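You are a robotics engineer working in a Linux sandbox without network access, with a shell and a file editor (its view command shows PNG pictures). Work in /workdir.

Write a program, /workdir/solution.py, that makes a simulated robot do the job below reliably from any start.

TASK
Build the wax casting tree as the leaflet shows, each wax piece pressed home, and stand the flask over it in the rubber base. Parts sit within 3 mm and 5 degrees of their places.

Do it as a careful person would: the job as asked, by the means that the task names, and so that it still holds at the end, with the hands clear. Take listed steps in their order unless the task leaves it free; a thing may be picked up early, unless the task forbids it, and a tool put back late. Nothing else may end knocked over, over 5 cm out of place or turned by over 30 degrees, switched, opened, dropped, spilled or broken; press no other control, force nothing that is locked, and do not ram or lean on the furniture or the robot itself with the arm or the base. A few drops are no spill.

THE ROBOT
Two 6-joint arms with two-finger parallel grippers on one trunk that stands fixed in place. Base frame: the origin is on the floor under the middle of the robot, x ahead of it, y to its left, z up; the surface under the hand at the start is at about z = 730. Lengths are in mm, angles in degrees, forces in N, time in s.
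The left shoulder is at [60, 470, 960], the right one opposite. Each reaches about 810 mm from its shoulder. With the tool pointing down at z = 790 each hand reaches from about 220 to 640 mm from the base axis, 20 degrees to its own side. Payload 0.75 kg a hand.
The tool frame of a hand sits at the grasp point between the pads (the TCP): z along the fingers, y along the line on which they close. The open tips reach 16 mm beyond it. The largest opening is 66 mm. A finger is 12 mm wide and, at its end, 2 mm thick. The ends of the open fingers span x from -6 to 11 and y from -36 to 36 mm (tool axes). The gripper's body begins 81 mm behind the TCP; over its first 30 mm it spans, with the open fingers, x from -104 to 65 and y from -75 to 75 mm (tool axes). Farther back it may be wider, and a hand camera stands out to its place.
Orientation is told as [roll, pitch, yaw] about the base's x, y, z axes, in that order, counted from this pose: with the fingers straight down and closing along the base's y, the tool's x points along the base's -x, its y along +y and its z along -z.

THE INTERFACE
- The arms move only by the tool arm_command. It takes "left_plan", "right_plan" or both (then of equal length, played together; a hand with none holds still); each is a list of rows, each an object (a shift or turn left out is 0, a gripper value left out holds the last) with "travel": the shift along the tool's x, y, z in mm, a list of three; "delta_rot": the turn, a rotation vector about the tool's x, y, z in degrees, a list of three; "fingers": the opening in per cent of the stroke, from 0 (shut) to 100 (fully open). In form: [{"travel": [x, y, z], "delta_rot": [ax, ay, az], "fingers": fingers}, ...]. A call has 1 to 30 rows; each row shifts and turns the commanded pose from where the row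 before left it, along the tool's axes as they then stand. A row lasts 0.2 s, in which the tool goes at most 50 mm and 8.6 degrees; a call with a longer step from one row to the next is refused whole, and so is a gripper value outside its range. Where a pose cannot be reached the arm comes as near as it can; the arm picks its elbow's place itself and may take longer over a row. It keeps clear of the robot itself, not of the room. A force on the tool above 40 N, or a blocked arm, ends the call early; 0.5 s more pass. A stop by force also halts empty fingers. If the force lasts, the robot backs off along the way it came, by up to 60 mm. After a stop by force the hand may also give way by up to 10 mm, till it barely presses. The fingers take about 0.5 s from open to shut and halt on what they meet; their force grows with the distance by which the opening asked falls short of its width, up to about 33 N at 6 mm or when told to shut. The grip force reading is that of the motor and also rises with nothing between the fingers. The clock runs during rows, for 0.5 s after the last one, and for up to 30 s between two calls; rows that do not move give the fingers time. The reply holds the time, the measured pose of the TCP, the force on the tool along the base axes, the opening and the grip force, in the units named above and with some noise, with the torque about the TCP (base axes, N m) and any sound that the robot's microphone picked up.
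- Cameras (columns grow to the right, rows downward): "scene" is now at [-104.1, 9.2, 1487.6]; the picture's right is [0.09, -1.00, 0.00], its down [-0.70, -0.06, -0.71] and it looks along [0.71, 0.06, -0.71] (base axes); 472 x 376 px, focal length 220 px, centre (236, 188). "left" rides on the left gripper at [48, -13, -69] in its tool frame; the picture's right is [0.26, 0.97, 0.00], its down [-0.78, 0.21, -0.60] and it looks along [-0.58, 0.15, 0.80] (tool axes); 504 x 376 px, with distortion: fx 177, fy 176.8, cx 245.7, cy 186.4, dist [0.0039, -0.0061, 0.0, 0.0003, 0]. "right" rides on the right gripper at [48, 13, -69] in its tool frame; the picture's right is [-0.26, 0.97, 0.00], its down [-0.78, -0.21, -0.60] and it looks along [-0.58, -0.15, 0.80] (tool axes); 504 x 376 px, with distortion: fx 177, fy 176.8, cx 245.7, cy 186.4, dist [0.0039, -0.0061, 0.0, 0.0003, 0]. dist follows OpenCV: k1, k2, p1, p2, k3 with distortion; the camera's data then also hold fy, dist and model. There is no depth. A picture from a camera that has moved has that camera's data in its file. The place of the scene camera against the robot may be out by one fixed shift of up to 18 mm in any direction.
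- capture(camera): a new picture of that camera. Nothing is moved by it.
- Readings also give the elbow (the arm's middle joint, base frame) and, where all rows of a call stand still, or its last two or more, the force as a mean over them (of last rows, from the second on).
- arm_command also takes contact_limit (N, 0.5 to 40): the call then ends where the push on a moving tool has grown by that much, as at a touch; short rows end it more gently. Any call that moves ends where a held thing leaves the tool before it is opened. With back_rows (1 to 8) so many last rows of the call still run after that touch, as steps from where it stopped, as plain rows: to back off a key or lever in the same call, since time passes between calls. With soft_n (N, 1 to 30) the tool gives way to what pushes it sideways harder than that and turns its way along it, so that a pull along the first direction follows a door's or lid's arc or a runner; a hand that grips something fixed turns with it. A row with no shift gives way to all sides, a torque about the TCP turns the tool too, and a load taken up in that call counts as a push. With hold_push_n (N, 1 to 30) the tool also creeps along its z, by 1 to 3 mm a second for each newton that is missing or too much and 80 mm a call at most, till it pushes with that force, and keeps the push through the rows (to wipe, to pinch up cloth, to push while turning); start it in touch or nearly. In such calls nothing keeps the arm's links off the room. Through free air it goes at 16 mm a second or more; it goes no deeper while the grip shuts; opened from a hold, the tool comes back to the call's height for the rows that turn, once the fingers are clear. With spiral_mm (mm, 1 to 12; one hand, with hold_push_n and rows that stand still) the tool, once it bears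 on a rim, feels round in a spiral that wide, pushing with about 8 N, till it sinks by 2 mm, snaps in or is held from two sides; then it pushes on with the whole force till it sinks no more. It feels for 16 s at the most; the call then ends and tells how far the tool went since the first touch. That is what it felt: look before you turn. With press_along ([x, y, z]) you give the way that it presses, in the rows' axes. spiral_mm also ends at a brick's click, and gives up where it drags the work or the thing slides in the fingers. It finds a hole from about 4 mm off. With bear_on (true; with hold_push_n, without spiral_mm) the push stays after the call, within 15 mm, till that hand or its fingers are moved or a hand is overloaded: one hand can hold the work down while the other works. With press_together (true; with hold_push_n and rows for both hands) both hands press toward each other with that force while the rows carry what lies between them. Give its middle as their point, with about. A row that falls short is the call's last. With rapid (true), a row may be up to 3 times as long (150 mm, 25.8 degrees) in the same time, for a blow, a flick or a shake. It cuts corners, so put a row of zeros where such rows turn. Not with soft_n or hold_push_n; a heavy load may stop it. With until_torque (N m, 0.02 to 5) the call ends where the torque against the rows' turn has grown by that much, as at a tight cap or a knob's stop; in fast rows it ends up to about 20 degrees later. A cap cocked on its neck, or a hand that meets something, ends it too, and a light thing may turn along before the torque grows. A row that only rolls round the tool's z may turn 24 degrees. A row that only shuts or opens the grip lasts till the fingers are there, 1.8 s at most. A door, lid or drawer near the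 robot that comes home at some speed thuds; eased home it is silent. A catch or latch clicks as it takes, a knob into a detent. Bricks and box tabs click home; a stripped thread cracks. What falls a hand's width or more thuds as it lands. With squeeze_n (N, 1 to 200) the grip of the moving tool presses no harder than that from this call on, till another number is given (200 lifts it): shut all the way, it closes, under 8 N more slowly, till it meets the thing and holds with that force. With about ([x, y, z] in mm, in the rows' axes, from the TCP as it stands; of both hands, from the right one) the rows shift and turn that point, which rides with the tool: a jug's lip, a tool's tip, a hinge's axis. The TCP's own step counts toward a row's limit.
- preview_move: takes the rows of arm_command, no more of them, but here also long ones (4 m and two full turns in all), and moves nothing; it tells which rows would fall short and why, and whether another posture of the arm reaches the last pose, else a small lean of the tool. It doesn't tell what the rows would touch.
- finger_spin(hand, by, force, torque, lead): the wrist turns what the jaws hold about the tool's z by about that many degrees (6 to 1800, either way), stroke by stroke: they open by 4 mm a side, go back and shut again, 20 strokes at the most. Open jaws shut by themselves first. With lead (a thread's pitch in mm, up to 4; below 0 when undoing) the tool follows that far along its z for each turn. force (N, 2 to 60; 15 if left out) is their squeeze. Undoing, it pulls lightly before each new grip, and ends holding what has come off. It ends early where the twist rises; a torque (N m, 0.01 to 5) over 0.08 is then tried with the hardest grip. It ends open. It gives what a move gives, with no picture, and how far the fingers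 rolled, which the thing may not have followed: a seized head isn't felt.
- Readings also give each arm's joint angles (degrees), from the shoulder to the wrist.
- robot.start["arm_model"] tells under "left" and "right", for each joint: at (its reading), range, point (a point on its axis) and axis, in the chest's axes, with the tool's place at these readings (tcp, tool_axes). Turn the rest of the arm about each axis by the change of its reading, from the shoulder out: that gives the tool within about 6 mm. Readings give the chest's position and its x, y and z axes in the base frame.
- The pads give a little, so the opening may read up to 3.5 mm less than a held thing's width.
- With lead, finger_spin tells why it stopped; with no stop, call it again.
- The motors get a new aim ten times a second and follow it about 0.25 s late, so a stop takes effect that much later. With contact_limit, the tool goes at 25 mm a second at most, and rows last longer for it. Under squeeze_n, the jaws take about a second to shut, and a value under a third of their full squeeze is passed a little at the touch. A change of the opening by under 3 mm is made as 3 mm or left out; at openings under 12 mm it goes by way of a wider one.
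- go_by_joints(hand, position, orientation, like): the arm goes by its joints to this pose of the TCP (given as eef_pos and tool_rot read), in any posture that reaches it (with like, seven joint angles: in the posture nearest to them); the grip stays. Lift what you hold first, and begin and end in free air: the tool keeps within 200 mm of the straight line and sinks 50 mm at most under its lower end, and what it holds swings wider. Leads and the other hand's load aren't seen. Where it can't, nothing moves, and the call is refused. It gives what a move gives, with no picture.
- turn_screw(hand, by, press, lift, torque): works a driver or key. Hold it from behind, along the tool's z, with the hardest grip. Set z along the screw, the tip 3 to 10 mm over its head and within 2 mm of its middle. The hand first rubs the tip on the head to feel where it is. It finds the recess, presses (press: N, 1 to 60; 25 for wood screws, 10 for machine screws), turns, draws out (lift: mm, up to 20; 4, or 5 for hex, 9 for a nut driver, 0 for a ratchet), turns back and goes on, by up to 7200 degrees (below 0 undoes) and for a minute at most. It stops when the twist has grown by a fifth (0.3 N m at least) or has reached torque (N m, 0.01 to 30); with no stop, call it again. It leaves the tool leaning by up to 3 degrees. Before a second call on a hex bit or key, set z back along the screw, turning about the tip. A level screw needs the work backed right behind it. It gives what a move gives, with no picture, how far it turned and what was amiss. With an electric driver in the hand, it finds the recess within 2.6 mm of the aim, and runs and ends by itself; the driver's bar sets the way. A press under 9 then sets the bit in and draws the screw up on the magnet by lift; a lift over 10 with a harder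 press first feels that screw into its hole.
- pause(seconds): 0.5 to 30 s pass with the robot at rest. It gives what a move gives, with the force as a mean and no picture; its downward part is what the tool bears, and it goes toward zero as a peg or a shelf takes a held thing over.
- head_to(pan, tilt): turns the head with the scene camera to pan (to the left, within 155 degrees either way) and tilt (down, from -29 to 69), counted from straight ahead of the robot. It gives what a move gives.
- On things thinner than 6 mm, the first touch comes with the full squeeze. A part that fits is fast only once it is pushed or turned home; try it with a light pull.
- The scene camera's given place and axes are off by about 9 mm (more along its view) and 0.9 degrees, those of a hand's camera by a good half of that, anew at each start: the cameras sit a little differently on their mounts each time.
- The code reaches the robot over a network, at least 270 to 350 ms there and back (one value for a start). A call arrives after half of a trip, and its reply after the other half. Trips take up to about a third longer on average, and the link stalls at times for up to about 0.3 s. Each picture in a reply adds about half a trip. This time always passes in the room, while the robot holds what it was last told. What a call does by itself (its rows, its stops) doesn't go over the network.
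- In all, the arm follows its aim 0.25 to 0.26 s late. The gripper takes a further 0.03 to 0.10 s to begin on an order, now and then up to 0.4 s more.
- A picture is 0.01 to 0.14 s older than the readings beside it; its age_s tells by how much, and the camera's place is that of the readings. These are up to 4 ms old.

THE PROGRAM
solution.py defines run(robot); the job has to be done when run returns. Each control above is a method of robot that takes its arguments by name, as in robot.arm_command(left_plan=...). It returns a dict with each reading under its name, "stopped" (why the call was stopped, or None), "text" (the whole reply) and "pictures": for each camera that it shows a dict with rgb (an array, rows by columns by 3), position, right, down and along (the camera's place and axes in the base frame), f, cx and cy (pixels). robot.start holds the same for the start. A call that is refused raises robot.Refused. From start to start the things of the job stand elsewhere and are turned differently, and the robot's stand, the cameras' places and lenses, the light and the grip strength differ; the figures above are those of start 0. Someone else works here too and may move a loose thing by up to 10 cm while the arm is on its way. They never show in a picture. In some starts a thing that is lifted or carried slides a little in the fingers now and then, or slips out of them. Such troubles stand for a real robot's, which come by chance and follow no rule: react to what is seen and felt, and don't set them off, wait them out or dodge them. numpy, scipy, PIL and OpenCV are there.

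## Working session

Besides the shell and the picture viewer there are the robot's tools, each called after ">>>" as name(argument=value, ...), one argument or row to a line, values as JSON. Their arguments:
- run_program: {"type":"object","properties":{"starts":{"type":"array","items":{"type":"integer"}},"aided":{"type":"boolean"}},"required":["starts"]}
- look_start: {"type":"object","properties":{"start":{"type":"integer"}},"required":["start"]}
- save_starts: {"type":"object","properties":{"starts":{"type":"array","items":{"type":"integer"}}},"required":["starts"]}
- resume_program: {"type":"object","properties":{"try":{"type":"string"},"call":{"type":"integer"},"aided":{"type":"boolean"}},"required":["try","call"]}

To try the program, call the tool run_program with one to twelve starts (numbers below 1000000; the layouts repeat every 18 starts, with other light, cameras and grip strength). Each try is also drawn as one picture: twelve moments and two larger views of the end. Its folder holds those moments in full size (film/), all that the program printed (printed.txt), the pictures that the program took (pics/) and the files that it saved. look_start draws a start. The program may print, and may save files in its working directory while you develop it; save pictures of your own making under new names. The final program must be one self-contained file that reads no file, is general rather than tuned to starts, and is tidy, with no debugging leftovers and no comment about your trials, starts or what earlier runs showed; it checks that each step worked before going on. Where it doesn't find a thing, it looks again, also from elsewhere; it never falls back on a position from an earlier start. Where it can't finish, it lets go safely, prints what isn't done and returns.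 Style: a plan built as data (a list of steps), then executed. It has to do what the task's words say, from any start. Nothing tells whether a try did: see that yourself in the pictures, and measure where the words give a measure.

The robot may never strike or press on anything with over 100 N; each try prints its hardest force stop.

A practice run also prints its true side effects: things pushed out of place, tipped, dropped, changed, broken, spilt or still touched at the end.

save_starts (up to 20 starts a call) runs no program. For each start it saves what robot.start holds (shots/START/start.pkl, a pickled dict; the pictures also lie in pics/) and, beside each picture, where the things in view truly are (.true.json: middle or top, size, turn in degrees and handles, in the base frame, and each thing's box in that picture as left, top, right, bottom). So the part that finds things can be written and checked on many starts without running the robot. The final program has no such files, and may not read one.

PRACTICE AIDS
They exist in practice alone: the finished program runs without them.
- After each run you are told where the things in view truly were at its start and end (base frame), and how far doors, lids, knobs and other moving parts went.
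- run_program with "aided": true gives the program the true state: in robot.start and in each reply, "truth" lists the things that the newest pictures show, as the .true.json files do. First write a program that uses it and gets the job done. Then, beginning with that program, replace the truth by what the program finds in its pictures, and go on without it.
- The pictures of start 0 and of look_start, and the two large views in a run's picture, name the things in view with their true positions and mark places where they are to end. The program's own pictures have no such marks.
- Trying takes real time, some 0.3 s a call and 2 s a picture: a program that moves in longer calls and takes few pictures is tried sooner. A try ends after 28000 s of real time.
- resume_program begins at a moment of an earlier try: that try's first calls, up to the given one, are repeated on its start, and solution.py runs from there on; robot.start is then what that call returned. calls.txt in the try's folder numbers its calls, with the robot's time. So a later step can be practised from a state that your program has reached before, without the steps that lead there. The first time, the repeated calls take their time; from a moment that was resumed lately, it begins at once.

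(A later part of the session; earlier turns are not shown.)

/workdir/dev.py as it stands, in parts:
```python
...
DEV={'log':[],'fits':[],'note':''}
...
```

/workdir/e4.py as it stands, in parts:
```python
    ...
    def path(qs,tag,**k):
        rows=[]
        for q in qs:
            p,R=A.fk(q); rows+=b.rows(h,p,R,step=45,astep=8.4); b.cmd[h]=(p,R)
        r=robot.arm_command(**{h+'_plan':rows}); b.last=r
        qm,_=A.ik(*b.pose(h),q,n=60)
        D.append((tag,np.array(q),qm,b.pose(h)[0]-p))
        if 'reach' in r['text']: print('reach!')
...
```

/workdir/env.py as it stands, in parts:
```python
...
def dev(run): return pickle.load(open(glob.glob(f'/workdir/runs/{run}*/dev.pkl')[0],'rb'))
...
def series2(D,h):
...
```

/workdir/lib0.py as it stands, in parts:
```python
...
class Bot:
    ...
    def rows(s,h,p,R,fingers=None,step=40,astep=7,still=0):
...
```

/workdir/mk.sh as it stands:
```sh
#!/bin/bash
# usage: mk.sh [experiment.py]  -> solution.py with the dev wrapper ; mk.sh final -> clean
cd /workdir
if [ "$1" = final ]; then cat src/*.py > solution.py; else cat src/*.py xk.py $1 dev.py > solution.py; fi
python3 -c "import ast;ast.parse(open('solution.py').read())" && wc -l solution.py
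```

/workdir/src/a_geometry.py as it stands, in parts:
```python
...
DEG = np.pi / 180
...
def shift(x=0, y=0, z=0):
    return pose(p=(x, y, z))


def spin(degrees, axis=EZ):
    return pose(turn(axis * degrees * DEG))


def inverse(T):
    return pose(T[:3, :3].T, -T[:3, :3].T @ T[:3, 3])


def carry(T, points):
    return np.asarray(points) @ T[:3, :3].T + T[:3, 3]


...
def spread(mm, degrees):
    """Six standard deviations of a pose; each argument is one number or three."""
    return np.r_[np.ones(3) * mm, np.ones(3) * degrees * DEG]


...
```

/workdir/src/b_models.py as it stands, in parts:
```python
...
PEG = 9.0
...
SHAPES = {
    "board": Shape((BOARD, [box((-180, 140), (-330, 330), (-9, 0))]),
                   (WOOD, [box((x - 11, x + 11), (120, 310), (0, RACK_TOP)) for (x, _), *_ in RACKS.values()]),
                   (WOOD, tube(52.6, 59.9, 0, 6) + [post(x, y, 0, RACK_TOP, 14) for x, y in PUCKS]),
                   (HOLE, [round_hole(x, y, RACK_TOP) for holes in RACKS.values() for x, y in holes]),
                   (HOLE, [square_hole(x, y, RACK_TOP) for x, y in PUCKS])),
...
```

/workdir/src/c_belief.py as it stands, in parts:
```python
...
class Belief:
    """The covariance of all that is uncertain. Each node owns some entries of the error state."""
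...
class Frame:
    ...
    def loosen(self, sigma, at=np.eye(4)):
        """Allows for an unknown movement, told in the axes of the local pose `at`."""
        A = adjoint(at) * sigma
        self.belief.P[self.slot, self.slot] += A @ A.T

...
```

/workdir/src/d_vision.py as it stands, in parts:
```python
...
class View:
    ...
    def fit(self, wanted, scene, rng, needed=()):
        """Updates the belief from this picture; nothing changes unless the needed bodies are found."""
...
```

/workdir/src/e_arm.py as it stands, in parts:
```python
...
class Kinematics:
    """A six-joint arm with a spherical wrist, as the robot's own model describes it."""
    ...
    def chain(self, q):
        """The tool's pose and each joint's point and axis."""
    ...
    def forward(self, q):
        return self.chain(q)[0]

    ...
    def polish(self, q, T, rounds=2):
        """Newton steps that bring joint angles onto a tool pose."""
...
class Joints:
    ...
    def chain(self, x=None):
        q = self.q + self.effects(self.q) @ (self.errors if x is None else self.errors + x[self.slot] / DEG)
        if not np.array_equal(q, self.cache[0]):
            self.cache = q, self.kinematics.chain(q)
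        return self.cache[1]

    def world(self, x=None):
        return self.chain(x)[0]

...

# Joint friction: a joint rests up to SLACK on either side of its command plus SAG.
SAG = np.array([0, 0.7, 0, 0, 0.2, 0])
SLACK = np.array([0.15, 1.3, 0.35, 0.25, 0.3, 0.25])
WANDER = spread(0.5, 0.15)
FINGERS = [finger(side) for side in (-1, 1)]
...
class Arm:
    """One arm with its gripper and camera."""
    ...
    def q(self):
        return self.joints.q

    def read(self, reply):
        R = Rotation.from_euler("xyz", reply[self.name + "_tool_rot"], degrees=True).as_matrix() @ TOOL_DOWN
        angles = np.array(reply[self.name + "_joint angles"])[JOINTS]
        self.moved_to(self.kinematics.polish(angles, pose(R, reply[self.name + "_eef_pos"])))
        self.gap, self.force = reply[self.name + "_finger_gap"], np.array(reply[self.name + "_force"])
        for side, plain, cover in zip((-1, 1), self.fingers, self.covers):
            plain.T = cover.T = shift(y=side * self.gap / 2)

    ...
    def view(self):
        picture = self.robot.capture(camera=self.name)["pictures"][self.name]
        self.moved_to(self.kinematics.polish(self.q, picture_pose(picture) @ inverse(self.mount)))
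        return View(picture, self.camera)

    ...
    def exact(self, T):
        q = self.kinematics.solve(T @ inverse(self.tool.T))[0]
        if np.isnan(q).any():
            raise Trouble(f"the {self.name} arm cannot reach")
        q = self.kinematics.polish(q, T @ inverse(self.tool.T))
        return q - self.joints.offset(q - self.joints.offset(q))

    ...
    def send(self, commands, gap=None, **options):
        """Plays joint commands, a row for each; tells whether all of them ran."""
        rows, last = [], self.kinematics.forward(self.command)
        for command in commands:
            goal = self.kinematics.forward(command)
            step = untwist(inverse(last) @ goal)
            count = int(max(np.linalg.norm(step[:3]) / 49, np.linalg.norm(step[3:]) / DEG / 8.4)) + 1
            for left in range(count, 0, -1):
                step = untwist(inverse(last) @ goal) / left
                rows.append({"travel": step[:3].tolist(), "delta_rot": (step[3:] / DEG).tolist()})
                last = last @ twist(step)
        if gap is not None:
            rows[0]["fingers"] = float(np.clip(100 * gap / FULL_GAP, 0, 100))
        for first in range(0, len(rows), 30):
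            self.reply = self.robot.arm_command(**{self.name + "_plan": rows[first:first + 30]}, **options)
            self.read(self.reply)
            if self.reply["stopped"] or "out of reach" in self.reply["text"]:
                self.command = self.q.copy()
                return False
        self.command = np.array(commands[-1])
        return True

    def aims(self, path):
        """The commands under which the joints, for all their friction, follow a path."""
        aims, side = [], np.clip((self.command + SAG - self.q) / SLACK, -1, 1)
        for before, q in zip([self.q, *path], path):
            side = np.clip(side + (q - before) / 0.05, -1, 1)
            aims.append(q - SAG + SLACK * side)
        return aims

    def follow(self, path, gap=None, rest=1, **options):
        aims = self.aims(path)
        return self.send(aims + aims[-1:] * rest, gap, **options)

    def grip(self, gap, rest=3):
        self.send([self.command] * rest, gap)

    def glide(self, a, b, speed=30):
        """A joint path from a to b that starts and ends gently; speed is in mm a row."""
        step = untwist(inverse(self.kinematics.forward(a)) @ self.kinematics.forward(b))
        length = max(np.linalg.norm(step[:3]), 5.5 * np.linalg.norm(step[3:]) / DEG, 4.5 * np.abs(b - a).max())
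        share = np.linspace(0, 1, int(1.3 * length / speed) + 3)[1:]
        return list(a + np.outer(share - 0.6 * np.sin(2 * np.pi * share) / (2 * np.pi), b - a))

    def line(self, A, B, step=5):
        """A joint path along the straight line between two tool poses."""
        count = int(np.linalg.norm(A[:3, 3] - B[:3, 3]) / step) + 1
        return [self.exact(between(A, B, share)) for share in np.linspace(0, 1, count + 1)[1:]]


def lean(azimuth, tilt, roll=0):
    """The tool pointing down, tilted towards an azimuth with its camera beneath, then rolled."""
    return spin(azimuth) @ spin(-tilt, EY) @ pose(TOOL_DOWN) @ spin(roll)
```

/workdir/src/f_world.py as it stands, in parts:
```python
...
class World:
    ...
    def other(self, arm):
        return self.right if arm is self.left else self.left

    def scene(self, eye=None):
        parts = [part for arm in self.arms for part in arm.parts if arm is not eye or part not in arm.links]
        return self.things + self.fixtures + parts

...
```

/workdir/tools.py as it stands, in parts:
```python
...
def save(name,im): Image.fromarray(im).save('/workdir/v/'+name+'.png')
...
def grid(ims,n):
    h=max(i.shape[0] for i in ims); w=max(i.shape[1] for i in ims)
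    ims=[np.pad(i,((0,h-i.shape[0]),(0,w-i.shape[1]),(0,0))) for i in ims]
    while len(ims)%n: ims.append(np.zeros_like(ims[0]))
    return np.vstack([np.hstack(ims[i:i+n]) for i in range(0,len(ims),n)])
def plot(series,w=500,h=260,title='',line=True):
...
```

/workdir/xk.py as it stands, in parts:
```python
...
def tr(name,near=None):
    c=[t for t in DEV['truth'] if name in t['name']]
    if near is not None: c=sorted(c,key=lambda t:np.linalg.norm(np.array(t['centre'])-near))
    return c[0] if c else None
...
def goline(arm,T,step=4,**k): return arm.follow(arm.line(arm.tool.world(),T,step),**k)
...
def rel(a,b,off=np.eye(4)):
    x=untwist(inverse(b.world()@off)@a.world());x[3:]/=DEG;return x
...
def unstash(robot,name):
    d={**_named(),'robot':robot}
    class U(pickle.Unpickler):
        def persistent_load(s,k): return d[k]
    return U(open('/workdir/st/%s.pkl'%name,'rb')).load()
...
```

```bash
cd /workdir; cat > x6.py <<'E'
def run(robot):
    B=Belief();L=Arm(robot,'left',B)
    T=shift(470,0,880)@lean(-90,45);q=L.exact(T)
    L.follow(L.glide(L.q,q),gap=5)
    robot.pause(seconds=30)
    rng=np.random.default_rng(0)
    go=lambda t,r=(0,0,0):robot.arm_command(left_plan=[{'travel':[float(x) for x in t],'delta_rot':[float(x) for x in r]},{},{}])
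    for size in(.15,.5,2,6):
        at=np.zeros(3)
        for i in range(15):
            to=np.round(rng.normal(0,size,3),1);go(to-at);at=to
    for axis in(0,2):
        for i in range(32): go((0,0,0),np.eye(3)[axis]*(.1 if i<16 else -.1))
E
./mk.sh x6.py
```

```text
1048 solution.py
```

>>> run_program(
  starts=[12],
  aided=true,
)

```text
start 12: the program ran to its end; ended at 226 s after 126 calls; force stops 0; side effects: none; picture: runs/015_start12/film.png
truly, at the start (base frame, mm): steel casting flask middle [464.0, -207.0, 809.0], turned 14.0 degrees; red wax tier middle [333.0, -1.0, 762.0], turned -168.0 degrees; green wax tier middle [451.0, -351.0, 766.0], turned -56.0 degrees; beeswax ring middle [360.0, 260.0, 762.0], turned -90.0 degrees; beeswax ring middle [360.0, 210.0, 762.0], turned -90.0 degrees; beeswax ring middle [360.0, 160.0, 762.0], turned -90.0 degrees; beeswax ring middle [360.0, 110.0, 762.0], turned -90.0 degrees; beeswax leaf middle [450.0, 260.0, 765.0], turned -90.0 degrees; beeswax leaf middle [450.0, 210.0, 765.0], turned -90.0 degrees; beeswax leaf middle [450.0, 160.0, 765.0], turned -90.0 degrees; beeswax leaf middle [450.0, 110.0, 765.0], turned -90.0 degrees; rubber sprue base middle [470.0, -30.0, 750.0], turned -90.0 degrees; casting kit board middle [450.0, -30.0, 741.0], turned -90.0 degrees; striped cloth middle [465.0, 463.0, 757.0], its own corners [[564.0, 511.0, 748.0], [596.0, 466.0, 744.0], [375.0, 345.0, 730.0], [369.0, 514.0, 730.0]], 29% lying open
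truly, at the end (base frame, mm): steel casting flask middle [464.0, -207.0, 809.0], turned 14.0 degrees; red wax tier middle [333.0, -1.0, 762.0], turned -168.0 degrees; green wax tier middle [451.0, -351.0, 766.0], turned -56.0 degrees; beeswax ring middle [360.0, 260.0, 762.0], turned -90.0 degrees; beeswax ring middle [360.0, 210.0, 762.0], turned -90.0 degrees; beeswax ring middle [360.0, 160.0, 762.0], turned -90.0 degrees; beeswax ring middle [360.0, 110.0, 762.0], turned -90.0 degrees; beeswax leaf middle [450.0, 260.0, 765.0], turned -90.0 degrees; beeswax leaf middle [450.0, 210.0, 765.0], turned -90.0 degrees; beeswax leaf middle [450.0, 160.0, 765.0], turned -90.0 degrees; beeswax leaf middle [450.0, 110.0, 765.0], turned -90.0 degrees; rubber sprue base middle [470.0, -30.0, 750.0], turned -90.0 degrees; casting kit board middle [450.0, -30.0, 741.0], turned -90.0 degrees; casting tree leaflet middle [728.0, -30.0, 863.0], turned -90.0 degrees
```

```bash
cd /workdir; export OMP_NUM_THREADS=1 OPENBLAS_NUM_THREADS=1; cat > t24.py <<'E'
from env import *
D=dev('015');s=series2(D,'left');n=len(s['t']);S=D['log'][0][2];K=Kinematics(S['arm_model']['left'],np.array(S['chest position']))
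C=np.array([K.forward(c) for c in s['c']]);comp=np.array([.4,.48,.26,1,.5,1])
A=np.array([K.forward(q-t*comp) for q,t in zip(s['q'],s['tau'])])
dp=(A-C)[:,:3,3];dr=Rotation.from_matrix(C[:,:3,:3].transpose(0,2,1)@A[:,:3,:3]).as_rotvec()/DEG
t=np.arange(n);a=slice(2,n);dp-=dp[a].mean(0)
ims=[plot([(t[a],dp[a,i]) for i in range(3)],900,280,'aim pos err'),plot([(t[a],dr[a,i]) for i in range(3)],900,280,'aim rot err (tool)'),plot([(t[a],s['p'][a,i]-s['p'][2,i]) for i in range(3)],900,280,'tcp'),plot([(t[a],(s['q']-s['tau']*comp-s['c'])[a,i]) for i in range(6)],900,280,'aim-c')]
save('a',grid(ims,2))
E
python3 t24.py
```

```text
(no output)
```

View /workdir/v/a.png

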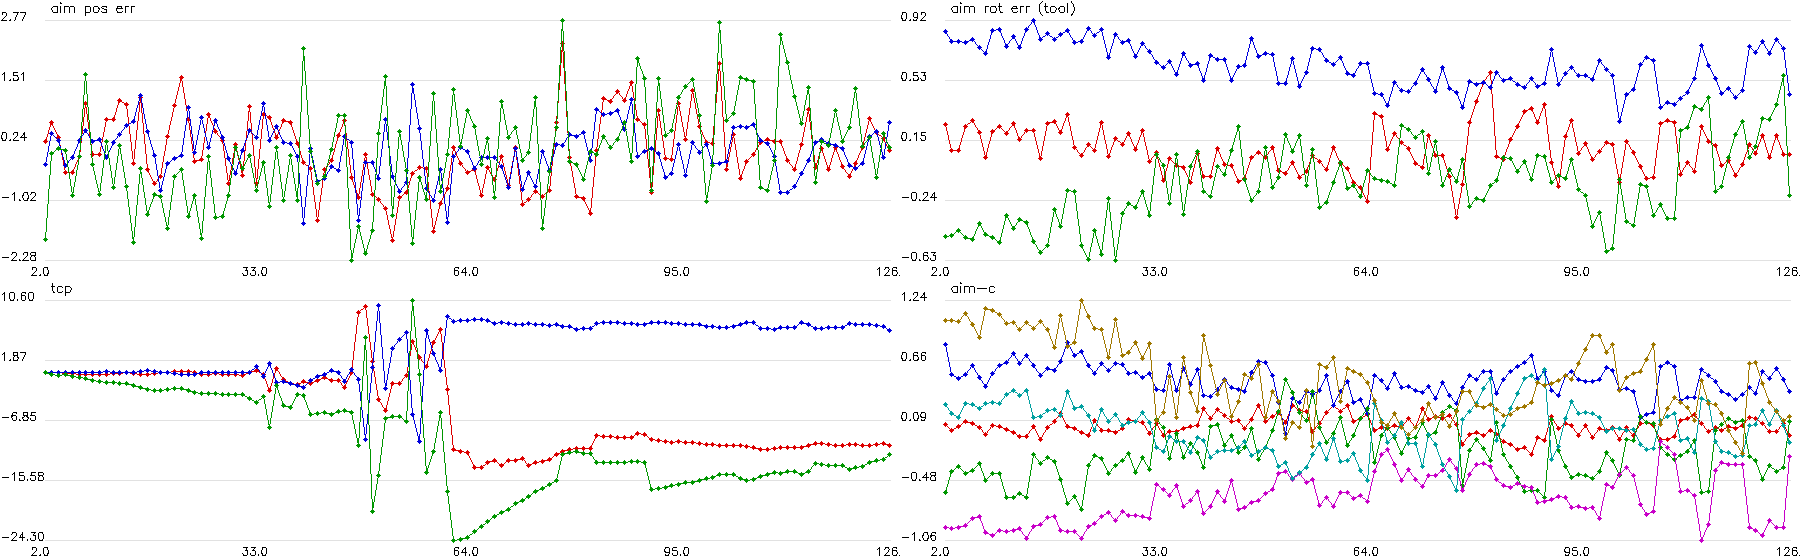

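```bash
cd /workdir; cat > x7.py <<'E'
def run(robot):
    B=Belief();L=Arm(robot,'left',B)
    T=shift(420,70,790)@lean(-90,45);q=L.exact(T)
    L.follow(L.glide(L.q,L.exact(shift(z=80)@T))+L.glide(L.exact(shift(z=80)@T),q),gap=0)
    for i in range(14):
        L.send([L.command+[0,.6,0,0,0,0]]*3)
        if L.force[2]>6: break
    q0=L.q.copy();c0=L.command.copy();_,P,A=L.kinematics.chain(q0);tip=carry(L.tool.world(),[3,0,16]);Jv=np.cross(A,tip-P)/1000
    k=np.array([2.5,2.1,4.3,1,1.7,1])
    for F in [(0,0,-4),(0,0,-8),(0,0,-12),(0,0,-16),(0,0,-20),(4,0,-20),(-4,0,-20),(0,4,-20),(0,-4,-20),(4,4,-20),(-4,-4,-20),(0,0,-20),(0,0,-12),(0,0,-5)]:
        c=c0+Jv@F/k;L.send(list(np.linspace(L.command,c,5)[1:])+[c]*3);print(F,L.force,(L.q-q0),carry(L.tool.world(),[3,0,16])-tip)
    L.send([c0-[0,5,0,0,0,0]]*2)
E
./mk.sh x7.py; python3 - <<'E'
p='/workdir/src/e_arm.py';s=open(p).read()
s=s.replace("""                rows.append({"travel": step[:3].tolist(),""","""                step[:3] = step[:3].round(1)
                rows.append({"travel": step[:3].tolist(),""")
s=s.replace("        self.command = np.array(commands[-1])\n","        self.command = self.kinematics.polish(commands[-1], last)\n")
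open(p,'w').write(s)
E
./mk.sh x7.py
```

```text
1047 solution.py
1048 solution.py
```

>>> run_program(
  starts=[12],
  aided=true,
)

```text
start 12: the program ran to its end; ended at 51 s after 23 calls; force stops 2, the hardest at 48 N; side effects: none; picture: runs/016_start12/film.png
truly, at the start (base frame, mm): steel casting flask middle [464.0, -207.0, 809.0], turned 14.0 degrees; red wax tier middle [333.0, -1.0, 762.0], turned -168.0 degrees; green wax tier middle [451.0, -351.0, 766.0], turned -56.0 degrees; beeswax ring middle [360.0, 260.0, 762.0], turned -90.0 degrees; beeswax ring middle [360.0, 210.0, 762.0], turned -90.0 degrees; beeswax ring middle [360.0, 160.0, 762.0], turned -90.0 degrees; beeswax ring middle [360.0, 110.0, 762.0], turned -90.0 degrees; beeswax leaf middle [450.0, 260.0, 765.0], turned -90.0 degrees; beeswax leaf middle [450.0, 210.0, 765.0], turned -90.0 degrees; beeswax leaf middle [450.0, 160.0, 765.0], turned -90.0 degrees; beeswax leaf middle [450.0, 110.0, 765.0], turned -90.0 degrees; rubber sprue base middle [470.0, -30.0, 750.0], turned -90.0 degrees; casting kit board middle [450.0, -30.0, 741.0], turned -90.0 degrees; striped cloth middle [465.0, 463.0, 757.0], its own corners [[564.0, 511.0, 748.0], [596.0, 466.0, 744.0], [375.0, 345.0, 730.0], [369.0, 514.0, 730.0]], 29% lying open
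truly, at the end (base frame, mm): steel casting flask middle [464.0, -207.0, 809.0], turned 14.0 degrees; red wax tier middle [333.0, -1.0, 762.0], turned -168.0 degrees; green wax tier middle [451.0, -351.0, 766.0], turned -56.0 degrees; beeswax ring middle [360.0, 260.0, 762.0], turned -90.0 degrees; beeswax ring middle [360.0, 210.0, 762.0], turned -90.0 degrees; beeswax ring middle [360.0, 160.0, 762.0], turned -90.0 degrees; beeswax ring middle [360.0, 110.0, 762.0], turned -90.0 degrees; beeswax leaf middle [450.0, 260.0, 765.0], turned -90.0 degrees; beeswax leaf middle [450.0, 210.0, 765.0], turned -90.0 degrees; beeswax leaf middle [450.0, 160.0, 765.0], turned -90.0 degrees; beeswax leaf middle [450.0, 110.0, 765.0], turned -90.0 degrees; casting kit board middle [450.0, -30.0, 741.0], turned -90.0 degrees; rubber sprue base middle [470.0, -30.0, 750.0], turned -90.0 degrees; casting tree leaflet middle [728.0, -30.0, 863.0], turned -90.0 degrees; striped cloth middle [465.0, 463.0, 757.0], its own corners [[564.0, 511.0, 748.0], [596.0, 466.0, 744.0], [375.0, 345.0, 730.0], [369.0, 514.0, 730.0]], 29% lying open
(0, 0, -4) [ 3.4 -0.1 11.3] [ 0.    0.07  0.12  0.91 -0.15 -0.49] [ 0.45 -0.58 -0.15]
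(0, 0, -8) [-5.7  2.9 19.3] [-0.08  0.13  0.09  0.97  0.06 -0.55] [ 0.41 -0.4  -0.24]
(0, 0, -12) [-5.1  2.4 23.4] [-0.1   0.18  0.01  0.78  0.07 -0.1 ] [ 0.59 -0.18 -0.55]
(0, 0, -16) [ 1.4  0.7 33.2] [-0.09  0.21 -0.    0.85  0.03 -0.01] [ 0.69 -0.29 -0.75]
(0, 0, -20) [ 2.5 -0.4 37.7] [-0.13  0.24  0.01  0.97  0.11 -0.54] [ 0.7  -0.2  -0.83]
  ! call 14 stopped in row 7 (left hand): the force on the tool passed its limit at 40 N (the readings are from after the stop); the commanded pose is now the measured one ['stopped in row 7 (left hand): the force on the tool passed its limit at 40 N (the readings are from after the stop); the commanded pose is now the measured one']
(4, 0, -20) [-6.2  4.3 17.9] [-0.24  0.37 -0.36  0.35  0.75  0.76] [ 0.32 -0.52 -0.32]
  ! call 15 stopped in row 6 (left hand): the force on the tool passed its limit at 48 N (the readings are from after the stop); the commanded pose is now the measured one ['stopped in row 6 (left hand): the force on the tool passed its limit at 48 N (the readings are from after the stop); the commanded pose is now the measured one']
(-4, 0, -20) [-4.1  2.8  3.6] [-0.13  0.31 -0.03  1.6   0.1  -0.7 ] [ 1.32 -1.18 -0.39]
(0, 4, -20) [ 0.1 -5.9 36.9] [-0.19  0.37 -0.12  1.55  0.08 -1.06] [ 2.06 -0.87 -0.69]
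(0, -4, -20) [-3.   5.5 36. ] [-0.15  0.37 -0.17  1.4   0.03 -0.44] [ 2.04 -1.06 -0.7 ]
(4, 4, -20) [-6.6 -3.9 36.7] [-0.2   0.39 -0.21  1.29  0.13 -0.44] [ 2.12 -0.86 -0.7 ]
(-4, -4, -20) [ 9.6  0.3 35. ] [-0.16  0.4  -0.22  1.26  0.1  -0.83] [ 1.94 -1.05 -0.81]
(0, 0, -20) [ 3.2 -2.9 34.7] [-0.18  0.37 -0.12  1.51  0.1  -1.17] [ 1.86 -0.97 -0.69]
(0, 0, -12) [ 7.  -3.6 23.1] [-0.17  0.36 -0.16  1.4   0.17 -1.11] [ 1.74 -1.07 -0.49]
(0, 0, -5) [ 0.3 -1.4 11.8] [-0.1   0.31 -0.18  1.2   0.11 -0.64] [ 1.53 -1.35 -0.21]
```

```bash
cd /workdir; export OMP_NUM_THREADS=1 OPENBLAS_NUM_THREADS=1; cat > t25.py <<'E'
from env import *
s=series2(dev('016'),'left');ims=[];k=slice(3,-1)
for j in range(6):
    e=(s['c']-s['q'])[k,j];p=np.polyfit(e,s['tau'][k,j],1);p2=np.polyfit(s['tau'][k,j],e,1);print(j,p,1/p2[0]);ims.append(plot([(e,s['tau'][k,j])],title='tau%d vs c-q'%j))
save('a',grid(ims,3));print(np.c_[s['F'],s['M']][k])
E
python3 t25.py
```

```text
0 [-2.4   0.18] -2.618015155559639
1 [-3.13  0.14] -3.1451133740497803
2 [-4.76  0.73] -5.0769662815417815
3 [-0.05  0.01] -0.34180628648007416
4 [0.04 0.02] 4.454625830814621
5 [-0.06  0.01] -0.7081315863941191
[[ 3.7  -1.5   3.55 -0.04  0.12 -0.25]
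 [-1.99  0.96  3.14  0.05 -0.15  0.22]
 [ 0.7  -0.03  3.77 -0.02  0.12 -0.18]
 [-2.07  2.55  3.92 -0.07  0.07 -0.08]
 [-1.6   1.96  3.67 -0.13  0.15 -0.08]
 [-1.23  1.82  5.19  0.    0.06 -0.13]
 [ 2.    0.75 12.1  -0.03  0.2  -0.24]
 [-5.76  3.13 18.34 -0.08 -0.18  0.3 ]
 [-5.29  1.74 24.2  -0.17 -0.2   0.35]
 [ 1.19  1.13 32.82 -0.21  0.18 -0.28]
 [ 1.66 -0.49 37.63  0.03 -0.18  0.06]
 [-9.05  3.53 37.91 -0.17  0.01  0.08]
 [10.04 -0.54 37.06  0.03 -0.07  0.12]
 [ 0.69 -4.91 35.78 -0.24 -0.14  0.06]
 [-2.59  4.53 35.15 -0.23 -0.06  0.29]
 [-5.32 -4.17 35.17 -0.42  0.05  0.27]
 [ 9.57  0.68 35.89 -0.04 -0.29  0.15]
 [ 4.3  -2.9  36.01 -0.06 -0.17  0.  ]
 [ 4.31 -1.67 23.7  -0.12  0.06 -0.17]
 [ 0.71 -1.09 11.54 -0.04 -0.15  0.25]]
```

View /workdir/v/a.png

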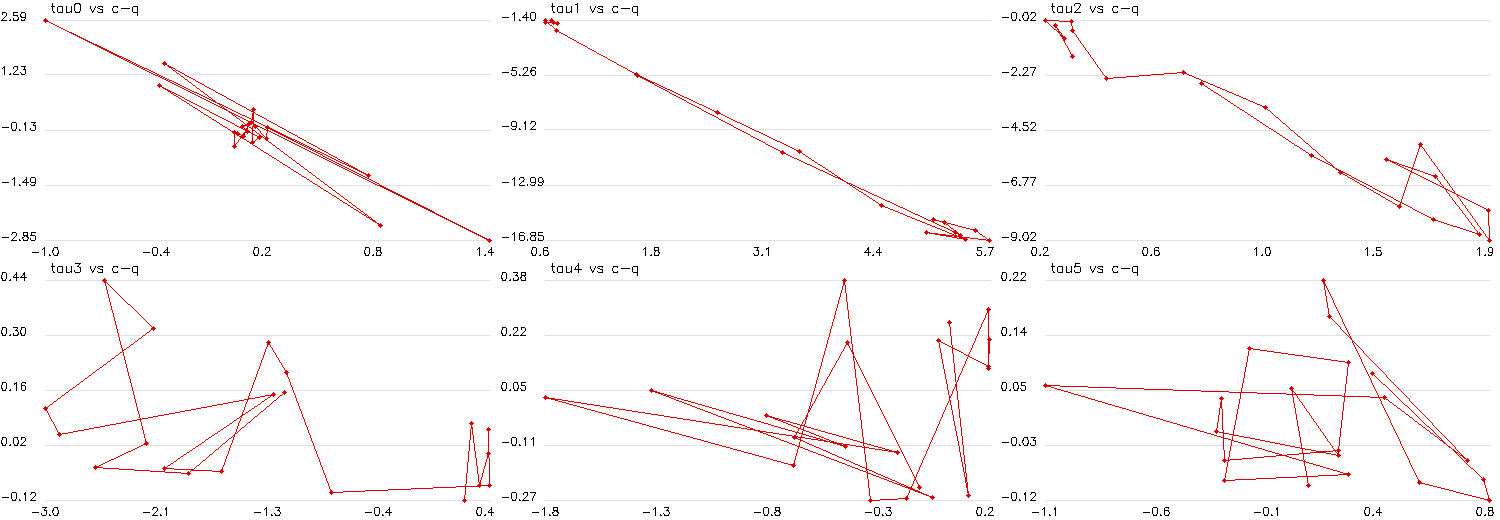

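```bash
cd /workdir; export OMP_NUM_THREADS=1 OPENBLAS_NUM_THREADS=1; cat > t25.py <<'E'
from env import *
D=dev('016');s=series2(D,'left');ims=[];S=D['log'][0][2];K=Kinematics(S['arm_model']['left'],np.array(S['chest position']))
tau=[]
for q,F,M in zip(s['q'],s['F'],s['M']):
    T,P,A=K.chain(q);tau.append(np.cross(A,T[:3,3]-P)@F/1000+A@M)
tau=np.array(tau);k=np.r_[6:14,16:23];print(np.cross(A,T[:3,3]-P)/1000)
for j in range(6):
    e=(s['c']-s['q'])[k,j];p=np.polyfit(e,tau[k,j],1);p2=np.polyfit(tau[k,j],e,1);print(j,p,1/p2[0]);ims.append(plot([(e[:8],tau[k[:8],j]),(e[8:],tau[k[8:],j])],title='tau%d vs c-q'%j))
save('a',grid(ims,3))
E
python3 t25.py
```

```text
[[-0.4  -0.36 -0.  ]
 [-0.14  0.1  -0.52]
 [-0.3   0.21 -0.28]
 [ 0.05 -0.08  0.08]
 [-0.18 -0.06  0.06]
 [ 0.    0.   -0.  ]]
0 [-2.92  0.31] -3.4659434221944982
1 [-3.71  0.28] -3.7530530358599585
2 [-7.1   1.52] -7.600791968166615
3 [-1.01  0.34] -1.0721052377563884
4 [-1.92  0.78] -2.4913026951477
5 [-0.08  0.02] -0.8182932808772705
```

View /workdir/v/a.png

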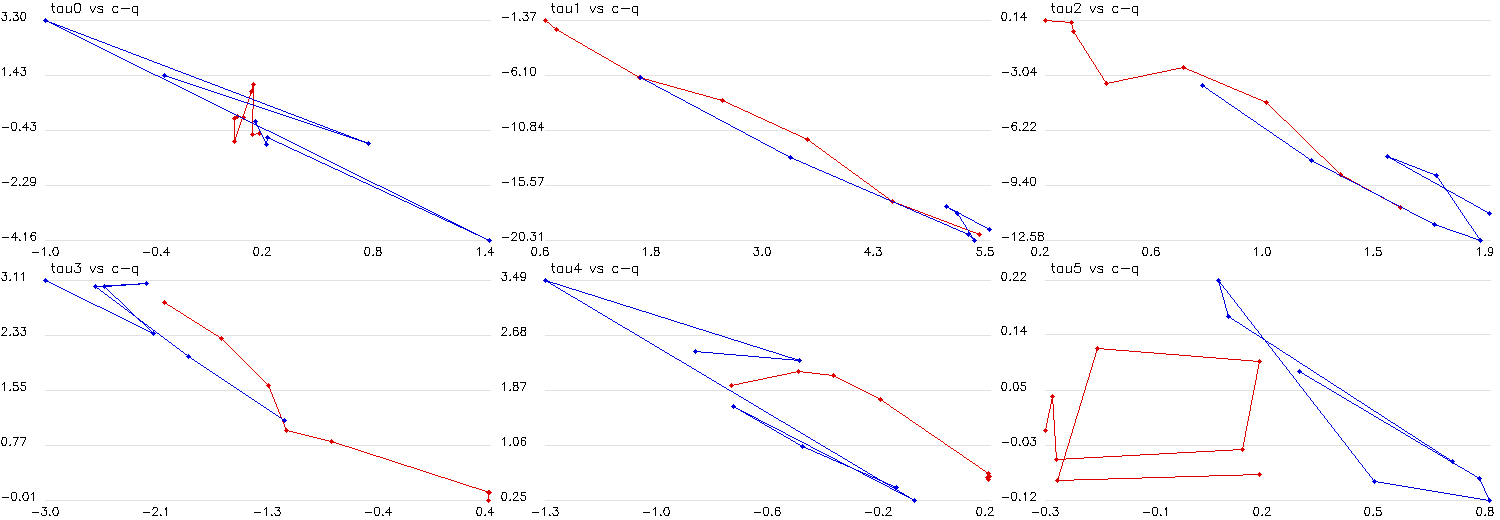

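```bash
cd /workdir; python3 - <<'E'
p='src/e_arm.py';s=open(p).read()
a=s.index("# Joint friction");b=s.index("WANDER =")
s=s[:a]+'''# Each joint is a spring (N m a degree) between its aim and its angle. Within a band of lag (degrees)
# friction holds it and it only creeps (time constant in s); the readings show a share of that friction.
STIFFNESS = np.array([3.5, 3.75, 7.3, 1.1, 2.4, 0.9])
BAND = np.array([[-0.125, -1.5, -0.39, -0.19, -0.2, -0.18], [0.125, 0.89, 0.31, 0.19, 0.2, 0.18]])
CREEP = np.array([10, 50, 10, 12, 12, 12])
FRICTION_SHOWN = 0.57
'''+s[b:]
s=s.replace('''        self.gap, self.force = reply[self.name + "_finger_gap"], np.array(reply[self.name + "_force"])
''','''        self.gap = reply[self.name + "_finger_gap"]
        self.force = np.array(reply.get(self.name + "_mean force", reply[self.name + "_force"]))
        _, points, axes = self.joints.chain()
        torques = np.cross(axes, points[4] - points) @ self.force / 1000 + axes @ reply[self.name + "_torque"]
        self.lag = -torques / (FRICTION_SHOWN * STIFFNESS)
''')
a=s.index("    def aims(");b=s.index("    def grip(")
s=s[:a]+'''    def follow(self, path, gap=None, relax=True, **options):
        """Moves along a joint path, aiming ahead of each joint by as much as its friction needs."""
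        aims, lag = [], np.clip(self.command - self.q, *BAND)
        for before, q in zip([self.q, *path], path):
            lag = np.clip(lag + (q - before) * 20, *BAND)
            aims.append(q + lag)
        done = self.send(aims + [aims[-1]] + [path[-1] if relax else aims[-1]] * 3, gap, **options)
        self.trim()
        return done

    def trim(self):
        """In free air the force readings tell where the joints are really aimed."""
        if (np.abs(self.lag - np.clip(self.lag, *BAND)) < 0.4).all():
            self.command += 0.4 * (self.q + self.lag - self.command)

    def levers(self, point):
        """The shift of a point of the hand for one degree of each joint."""
        _, points, axes = self.joints.chain()
        return np.cross(axes, point - points).T * DEG

    def nudge(self, point, error, weights, seconds=2.0):
        """Shifts the aim so that slip and creep will carry a point of the hand by `error`.

        The aim is not turned, as the robot follows small turns only coarsely.
        """
        T, _, axes = self.joints.chain()
        per_mm = np.linalg.inv(np.vstack([self.levers(T[:3, 3]), axes.T]))[:, :3]
        lag, best = (self.lag + self.command - self.q) / 2, np.zeros(3)
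        for size in (3, 1, 0.3, 0.1):
            shifts = best + size * NUDGES
            lags = lag + shifts @ per_mm.T
            moves = lags - np.clip(lags, *BAND) * np.exp(-seconds / CREEP)
            misses = (moves @ self.levers(point).T - error) * weights
            best = shifts[((misses ** 2).sum(1) + 0.01 * (shifts ** 2).sum(1)).argmin()]
        self.expected = moves[((misses ** 2).sum(1) + 0.01 * (shifts ** 2).sum(1)).argmin()] @ self.levers(point).T
        self.shifted = best
        travel = (best @ T[:3, :3]).round(1)
        goal = self.kinematics.forward(self.command) @ shift(*travel)
        self.play([{"travel": travel.tolist()}, {}, {}], goal)
        self.trim()

'''+s[b:]
s=s.replace('''        for first in range(0, len(rows), 30):
            self.reply''','''        self.command = np.array(commands[-1])
        return self.play(rows, last, **options)

    def play(self, rows, goal, **options):
        for first in range(0, len(rows), 30):
            self.reply''').replace("self.command = self.kinematics.polish(commands[-1], last)","self.command = self.kinematics.polish(self.command, goal)")
s=s.replace("WANDER =","NUDGES = np.array(list(itertools.product(range(-3, 4), repeat=3)))\nWANDER =",1)
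s=s.replace('''    def grip(self, gap, rest=3):
        self.send([self.command] * rest, gap)''','''    def grip(self, gap, rest=3):
        self.send([self.command] * rest, gap)''')
open(p,'w').write(s)
E
cat > x8.py <<'E'
def run(robot):
    B=Belief();L=Arm(robot,'left',B);rng=np.random.default_rng(0)
    for k,(p,l) in enumerate([((470,0,850),(-90,45)),((440,-57,830),(-90,45)),((497,-30,860),(-90,35))]):
        T=shift(*p)@lean(*l);tip=lambda:carry(L.tool.world(),[25,0,25]);goal=carry(T,[25,0,25])
        L.follow(L.glide(L.q,L.exact(shift(0,60,70)@T)),gap=5)
        L.follow(L.glide(L.q,L.exact(shift(0,0,25)@T))+L.line(shift(0,0,25)@T,shift(0,0,6)@T),relax=False)
        print('arrive',tip()-goal,L.lag)
        for i in range(16):
            e=goal-tip();off=np.hypot(*e[:2]);z=tip()[2]-goal[2]
            e[2]=max(2-z,-2) if off>.3 and z>0 else max(min(2-z,0),-2)-.6
            L.nudge(tip(),e,np.array([1,1,.4]));print('%d'%i,L.shifted.round(1),L.expected.round(1),(tip()-goal).round(1),L.lag.round(1))
E
./mk.sh x8.py
```

```text
1088 solution.py
```

>>> run_program(
  starts=[12],
  aided=true,
)

```text
start 12: the program ran to its end; ended at 96 s after 54 calls; force stops 0; side effects: none; picture: runs/017_start12/film.png
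truly, at the start (base frame, mm): steel casting flask middle [464.0, -207.0, 809.0], turned 14.0 degrees; red wax tier middle [333.0, -1.0, 762.0], turned -168.0 degrees; green wax tier middle [451.0, -351.0, 766.0], turned -56.0 degrees; beeswax ring middle [360.0, 260.0, 762.0], turned -90.0 degrees; beeswax ring middle [360.0, 210.0, 762.0], turned -90.0 degrees; beeswax ring middle [360.0, 160.0, 762.0], turned -90.0 degrees; beeswax ring middle [360.0, 110.0, 762.0], turned -90.0 degrees; beeswax leaf middle [450.0, 260.0, 765.0], turned -90.0 degrees; beeswax leaf middle [450.0, 210.0, 765.0], turned -90.0 degrees; beeswax leaf middle [450.0, 160.0, 765.0], turned -90.0 degrees; beeswax leaf middle [450.0, 110.0, 765.0], turned -90.0 degrees; rubber sprue base middle [470.0, -30.0, 750.0], turned -90.0 degrees; casting kit board middle [450.0, -30.0, 741.0], turned -90.0 degrees; striped cloth middle [465.0, 463.0, 757.0], its own corners [[564.0, 511.0, 748.0], [596.0, 466.0, 744.0], [375.0, 345.0, 730.0], [369.0, 514.0, 730.0]], 29% lying open
truly, at the end (base frame, mm): steel casting flask middle [464.0, -207.0, 809.0], turned 14.0 degrees; red wax tier middle [333.0, -1.0, 762.0], turned -168.0 degrees; green wax tier middle [451.0, -351.0, 766.0], turned -56.0 degrees; beeswax ring middle [360.0, 260.0, 762.0], turned -90.0 degrees; beeswax ring middle [360.0, 210.0, 762.0], turned -90.0 degrees; beeswax ring middle [360.0, 160.0, 762.0], turned -90.0 degrees; beeswax ring middle [360.0, 110.0, 762.0], turned -90.0 degrees; beeswax leaf middle [450.0, 260.0, 765.0], turned -90.0 degrees; beeswax leaf middle [450.0, 210.0, 765.0], turned -90.0 degrees; beeswax leaf middle [450.0, 160.0, 765.0], turned -90.0 degrees; beeswax leaf middle [450.0, 110.0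, 765.0], turned -90.0 degrees; rubber sprue base middle [470.0, -30.0, 750.0], turned -90.0 degrees; casting kit board middle [450.0, -30.0, 741.0], turned -90.0 degrees; casting tree leaflet middle [728.0, -30.0, 863.0], turned -90.0 degrees
  1.8] [-0.3  0.2 -0. ] [0.6 0.3 1.5] [-0.   0.6 -0.1 -0.2  0.2 -0.2]
4 [-0.9 -1.9  1.8] [-0.5 -0.3  0.2] [0.6 0.6 1. ] [ 0.1  0.6 -0.3 -0.1  0.2 -0.1]
5 [-0.3 -0.4  0.2] [-0.5 -0.8  0.3] [0.7 0.3 1.3] [ 0.1  0.6 -0.3 -0.1  0.2 -0.1]
6 [-0.4 -0.7  1.9] [-0.6 -0.4  0.2] [ 0.5 -0.1  2.4] [ 0.1  0.6 -0.4 -0.1  0.2 -0. ]
7 [-1.   1.1  0.3] [-0.4  0.  -0.5] [ 0.4 -0.4  2.6] [ 0.1  0.1 -0.  -0.   0.   0. ]
8 [-0.1  0.8  0. ] [-0.4  0.3 -0.7] [-0.2 -0.   1.7] [-0.1 -0.1  0.3  0.1 -0.   0.1]
9 [ 0.7 -0.4 -0.6] [ 0.1  0.1 -0.1] [-0.4  0.2  1.5] [-0.   0.   0.1  0.1  0.   0.1]
10 [ 1.4 -0.3 -0.3] [ 0.4 -0.2  0.5] [-0.4  0.2  1.6] [-0.1  0.4 -0.3 -0.1  0.2 -0. ]
11 [ 0.  -0.2  0.6] [ 0.4 -0.2  0.5] [-0.3 -0.   1.9] [-0.1  0.5 -0.4 -0.1  0.2 -0.1]
12 [ 0.2  0.4 -0.1] [0.3 0.  0.1] [ 0.  -0.2  2.3] [-0.   0.4 -0.3 -0.1  0.2 -0.1]
13 [-1.1  0.9 -0.7] [-0.1  0.2 -0.4] [ 0.  -0.3  2.3] [-0.1  0.1  0.2  0.2 -0.1  0.1]
14 [-0.8 -0.5 -0.6] [-0.2  0.2 -0.6] [-0.1 -0.2  1.9] [-0.   0.2  0.1  0.1 -0.1  0.1]
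15 [ 0.4  0.6 -0.3] [ 0.   0.2 -0.3] [ 0.  -0.2  1.8] [-0.   0.3  0.2  0.1 -0.2  0.1]
arrive [-0.75 -0.36  6.29] [ 0.12  0.94  0.33  0.18 -0.22  0.03]
0 [3.5 1.2 2.2] [ 0.7  0.3 -2.2] [-1.8  0.2  2.2] [-0.2  0.8 -0.2 -0.   0.2  0. ]
1 [ 0.9 -0.6 -0.6] [ 1.7 -0.2 -0.2] [-0.4 -0.3  1.7] [-0.2  0.9 -0.2 -0.1  0.2  0. ]
2 [ 0.2 -0.1  0.7] [0.4 0.4 0.3] [-0.3 -0.3  2. ] [-0.2  0.8 -0.2 -0.1  0.2 -0. ]
3 [-0.5 -0.6  0.4] [ 0.3  0.3 -0. ] [-0.1 -0.3  2.2] [-0.2  0.8 -0.2 -0.1  0.2 -0. ]
4 [-0.1 -0.2  0.6] [ 0.1  0.4 -0.1] [ 0.6 -1.   3.6] [-0.1  1.  -0.2 -0.1  0.2 -0. ]
5 [-0.2  0.8  0.4] [-0.5  1.  -1.9] [ 0.8 -1.   3.6] [-0.   0.5  0.  -0.1  0.  -0. ]
6 [-0.4  0.5  2.4] [-0.7  0.9 -1.9] [ 0.7 -0.9  3.2] [ 0.   0.2  0.2 -0.1 -0.   0. ]
7 [0.2 0.9 2.8] [-0.6  0.8 -1.3] [-0.2  0.4  1.8] [ 0.   0.1  0.  -0.1  0.2 -0. ]
8 [ 0.1 -1.3 -1.5] [ 0.2 -0.3  0.5] [-0.1  0.5  2. ] [-0.   0.4 -0.2 -0.2  0.2 -0.1]
9 [-0.5 -1.3 -2.4] [-0.  -0.4  0.3] [ 0.1 -0.   3.1] [-0.   0.5 -0.1 -0.1 -0.1 -0. ]
10 [-1.5 -0.4 -0.4] [-0.2  0.1 -1.8] [-0.9  0.1 -0.7] [0.2 0.3 0.1 0.1 0.2 0.1]
11 [ 3.   1.4 -4.2] [ 0.9 -0.1 -0.3] [ 0.1 -0.5  0.5] [-0.2  0.9 -0.2  0.1  0.1  0. ]
12 [ 0.  -0.1  3.7] [-0.   0.5  1.2] [ 0.5 -0.   2.1] [-0.1  0.8 -0.2 -0.   0.2 -0. ]
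13 [-1.2 -1.4  1.7] [-0.4  0.1  0. ] [ 0.5 -0.2  2.2] [ 0.1  0.2 -0.  -0.1  0.1  0. ]
14 [0.5 0.3 1.3] [-0.5  0.2  0.1] [ 0.3 -0.6  4.6] [-0.   0.6 -0.2 -0.2  0.2 -0. ]
15 [ 0.1  1.1 -0.8] [-0.4  0.7 -1.6] [ 0.5 -0.9  4.7] [-0.   0.3  0.1 -0.  -0.2 -0.1]
```

```bash
cd /workdir; cat >> xk.py <<'E'
def both(W,arm,note=''):
    o=W.other(arm);V=[(o,o.view()),(arm,arm.view())];DEV['note']=note
    for a,v in V: v.fit(W.things,W.scene(a),W.rng)
def enter(W,arm,p,parent,hole,offset=(0,0),steps=25):
    out=[];stuck=0
    for i in range(steps):
        e=carry(parent.world()@hole,[*offset,PEG])-p.position;off=np.hypot(*e[:2]);h=-e[2]
        out.append((*(-e[:2]+carry(parent.world()@hole,[*offset,0])[:2]-carry(parent.world()@hole,[0,0,0])[:2]),h,arm.force[2]))
        if h<-2.5: break
        stuck=stuck+1 if h<.6 and len(out)>1 and out[-2][2]-h<.15 and arm.force[2]>4.5 else 0
        if stuck>=2: break
        e[2]=np.clip((-4 if off<.45 or (h<.3 and off<.9) else 1.5)-h,-1.2 if h<3 else -3,2)
        arm.nudge(p.position,e,np.array([1,1,.5]))
        if i%4==1: both(W,arm,'enter')
    return np.array(out)
def trace(o): return ' '.join('(%.1f %.1f|%.1f|%.0f)'%tuple(x) for x in o)
E
cat > x9.py <<'E'
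def run(robot):
    W=unstash(robot,'red_hover');L,R=W.arms;p=W.red;hole=shift(z=13)@spin(180)
    for a in W.arms: a.read(robot.pause(seconds=.5))
    for b in W.things: b.shape=SHAPES[b.name]
    for off in[(0,0),(.8,0),(0,.8),(-.8,0),(0,-.8),(1.4,0),(0,1.4)]:
        o=enter(W,L,p,W.base,hole,off);print(off,len(o),trace(o[-6:]))
        goline(L,shift(z=16-rel(p,W.base,hole)[2])@L.tool.world());p.loosen(spread(.2,.7),shift(z=39));both(W,L)
        goline(L,shift(z=13)@W.base.world()@hole@inverse(p.T),relax=False);both(W,L)
    print(tr('red'),tr('base'))
E
./mk.sh x9.py
```

```text
1102 solution.py
```

>>> resume_program(
  try="013_start12",
  call=27,
  aided=true,
)

```text
start 12: the program ran to its end; ended at 409 s after 251 calls; force stops 0; side effects: wax lower is still touched; picture: runs/018_start12/film.png
truly, at the start (base frame, mm): steel casting flask middle [464.0, -207.0, 809.0], turned 14.0 degrees; red wax tier middle [333.0, -1.0, 762.0], turned -168.0 degrees; green wax tier middle [451.0, -351.0, 766.0], turned -56.0 degrees; beeswax ring middle [360.0, 260.0, 762.0], turned -90.0 degrees; beeswax ring middle [360.0, 210.0, 762.0], turned -90.0 degrees; beeswax ring middle [360.0, 160.0, 762.0], turned -90.0 degrees; beeswax ring middle [360.0, 110.0, 762.0], turned -90.0 degrees; beeswax leaf middle [450.0, 260.0, 765.0], turned -90.0 degrees; beeswax leaf middle [450.0, 210.0, 765.0], turned -90.0 degrees; beeswax leaf middle [450.0, 160.0, 765.0], turned -90.0 degrees; beeswax leaf middle [450.0, 110.0, 765.0], turned -90.0 degrees; rubber sprue base middle [470.0, -30.0, 750.0], turned -90.0 degrees; casting kit board middle [450.0, -30.0, 741.0], turned -90.0 degrees; striped cloth middle [465.0, 463.0, 757.0],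 its own corners [[564.0, 511.0, 748.0], [596.0, 466.0, 744.0], [375.0, 345.0, 730.0], [369.0, 514.0, 730.0]], 29% lying open
truly, at the end (base frame, mm): steel casting flask middle [464.0, -207.0, 809.0], turned 14.0 degrees; red wax tier middle [468.0, -28.0, 787.0], turned 180.0 degrees; green wax tier middle [451.0, -351.0, 766.0], turned -56.0 degrees; beeswax ring middle [360.0, 110.0, 762.0], turned -90.0 degrees; beeswax leaf middle [450.0, 260.0, 765.0], turned -90.0 degrees; beeswax leaf middle [450.0, 210.0, 765.0], turned -90.0 degrees; beeswax leaf middle [450.0, 160.0, 765.0], turned -90.0 degrees; rubber sprue base middle [470.0, -30.0, 750.0], turned -90.0 degrees; casting kit board middle [450.0, -30.0, 741.0], turned -90.0 degrees; casting tree leaflet middle [728.0, -30.0, 863.0], turned -90.0 degrees
(0, 0) 25 (0.3 -0.1|1.3|-1) (0.2 -0.0|0.6|-1) (-0.1 0.2|-0.2|-0) (0.0 -0.5|-0.0|1) (-0.4 -0.5|-0.5|0) (0.1 -0.4|-0.9|1)
(0.8, 0) 14 (-1.5 0.4|1.1|1) (-1.2 0.2|1.5|1) (-1.1 0.2|-0.1|1) (-1.0 0.3|-1.2|2) (-0.5 -0.0|-1.7|5) (-0.9 0.5|-2.5|2)
(0, 0.8) 20 (0.4 -1.4|0.3|2) (-0.1 -0.6|-0.1|0) (0.4 -1.3|0.1|2) (0.3 -1.1|-0.8|1) (-0.1 -0.9|-1.3|1) (-0.5 0.0|-4.4|2)
(-0.8, 0) 25 (0.4 1.4|0.5|-2) (0.5 1.5|0.9|-2) (0.9 -0.2|1.7|0) (0.5 -0.5|1.5|-0) (1.3 0.7|0.7|-1) (0.9 1.4|0.4|-2)
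(0, -0.8) 8 (-0.7 0.3|0.8|2) (-0.2 0.5|0.5|2) (-0.3 0.4|-0.6|2) (-0.3 0.5|-1.5|3) (0.1 0.2|-2.4|3) (0.3 -0.2|-2.8|3)
(1.4, 0) 25 (-1.2 0.2|1.3|-1) (-0.8 -0.0|1.3|-1) (-1.1 -0.2|1.1|-2) (-1.7 0.2|0.3|-1) (-1.2 0.0|-0.5|0) (-1.0 -0.1|-0.7|1)
(0, 1.4) 25 (-0.2 -1.6|1.5|0) (-0.1 -1.7|1.3|0) (-0.2 -1.8|-0.2|1) (-0.2 -1.6|-0.4|1) (0.4 -1.4|-1.4|3) (0.7 -1.4|-1.5|3)
{'name': 'red wax tier', 'centre': [468.0, -28.0, 787.0], 'size': [64.0, 64.0, 46.0], 'yaw': 180.0, 'tilt': 1, 'foot_top_z': [763.0, 810.0]} {'name': 'rubber sprue base', 'centre': [470.0, -30.0, 750.0], 'size': [104.0, 104.0, 22.0], 'yaw': -90.0, 'tilt': 0, 'foot_top_z': [739.0, 761.0]}
```

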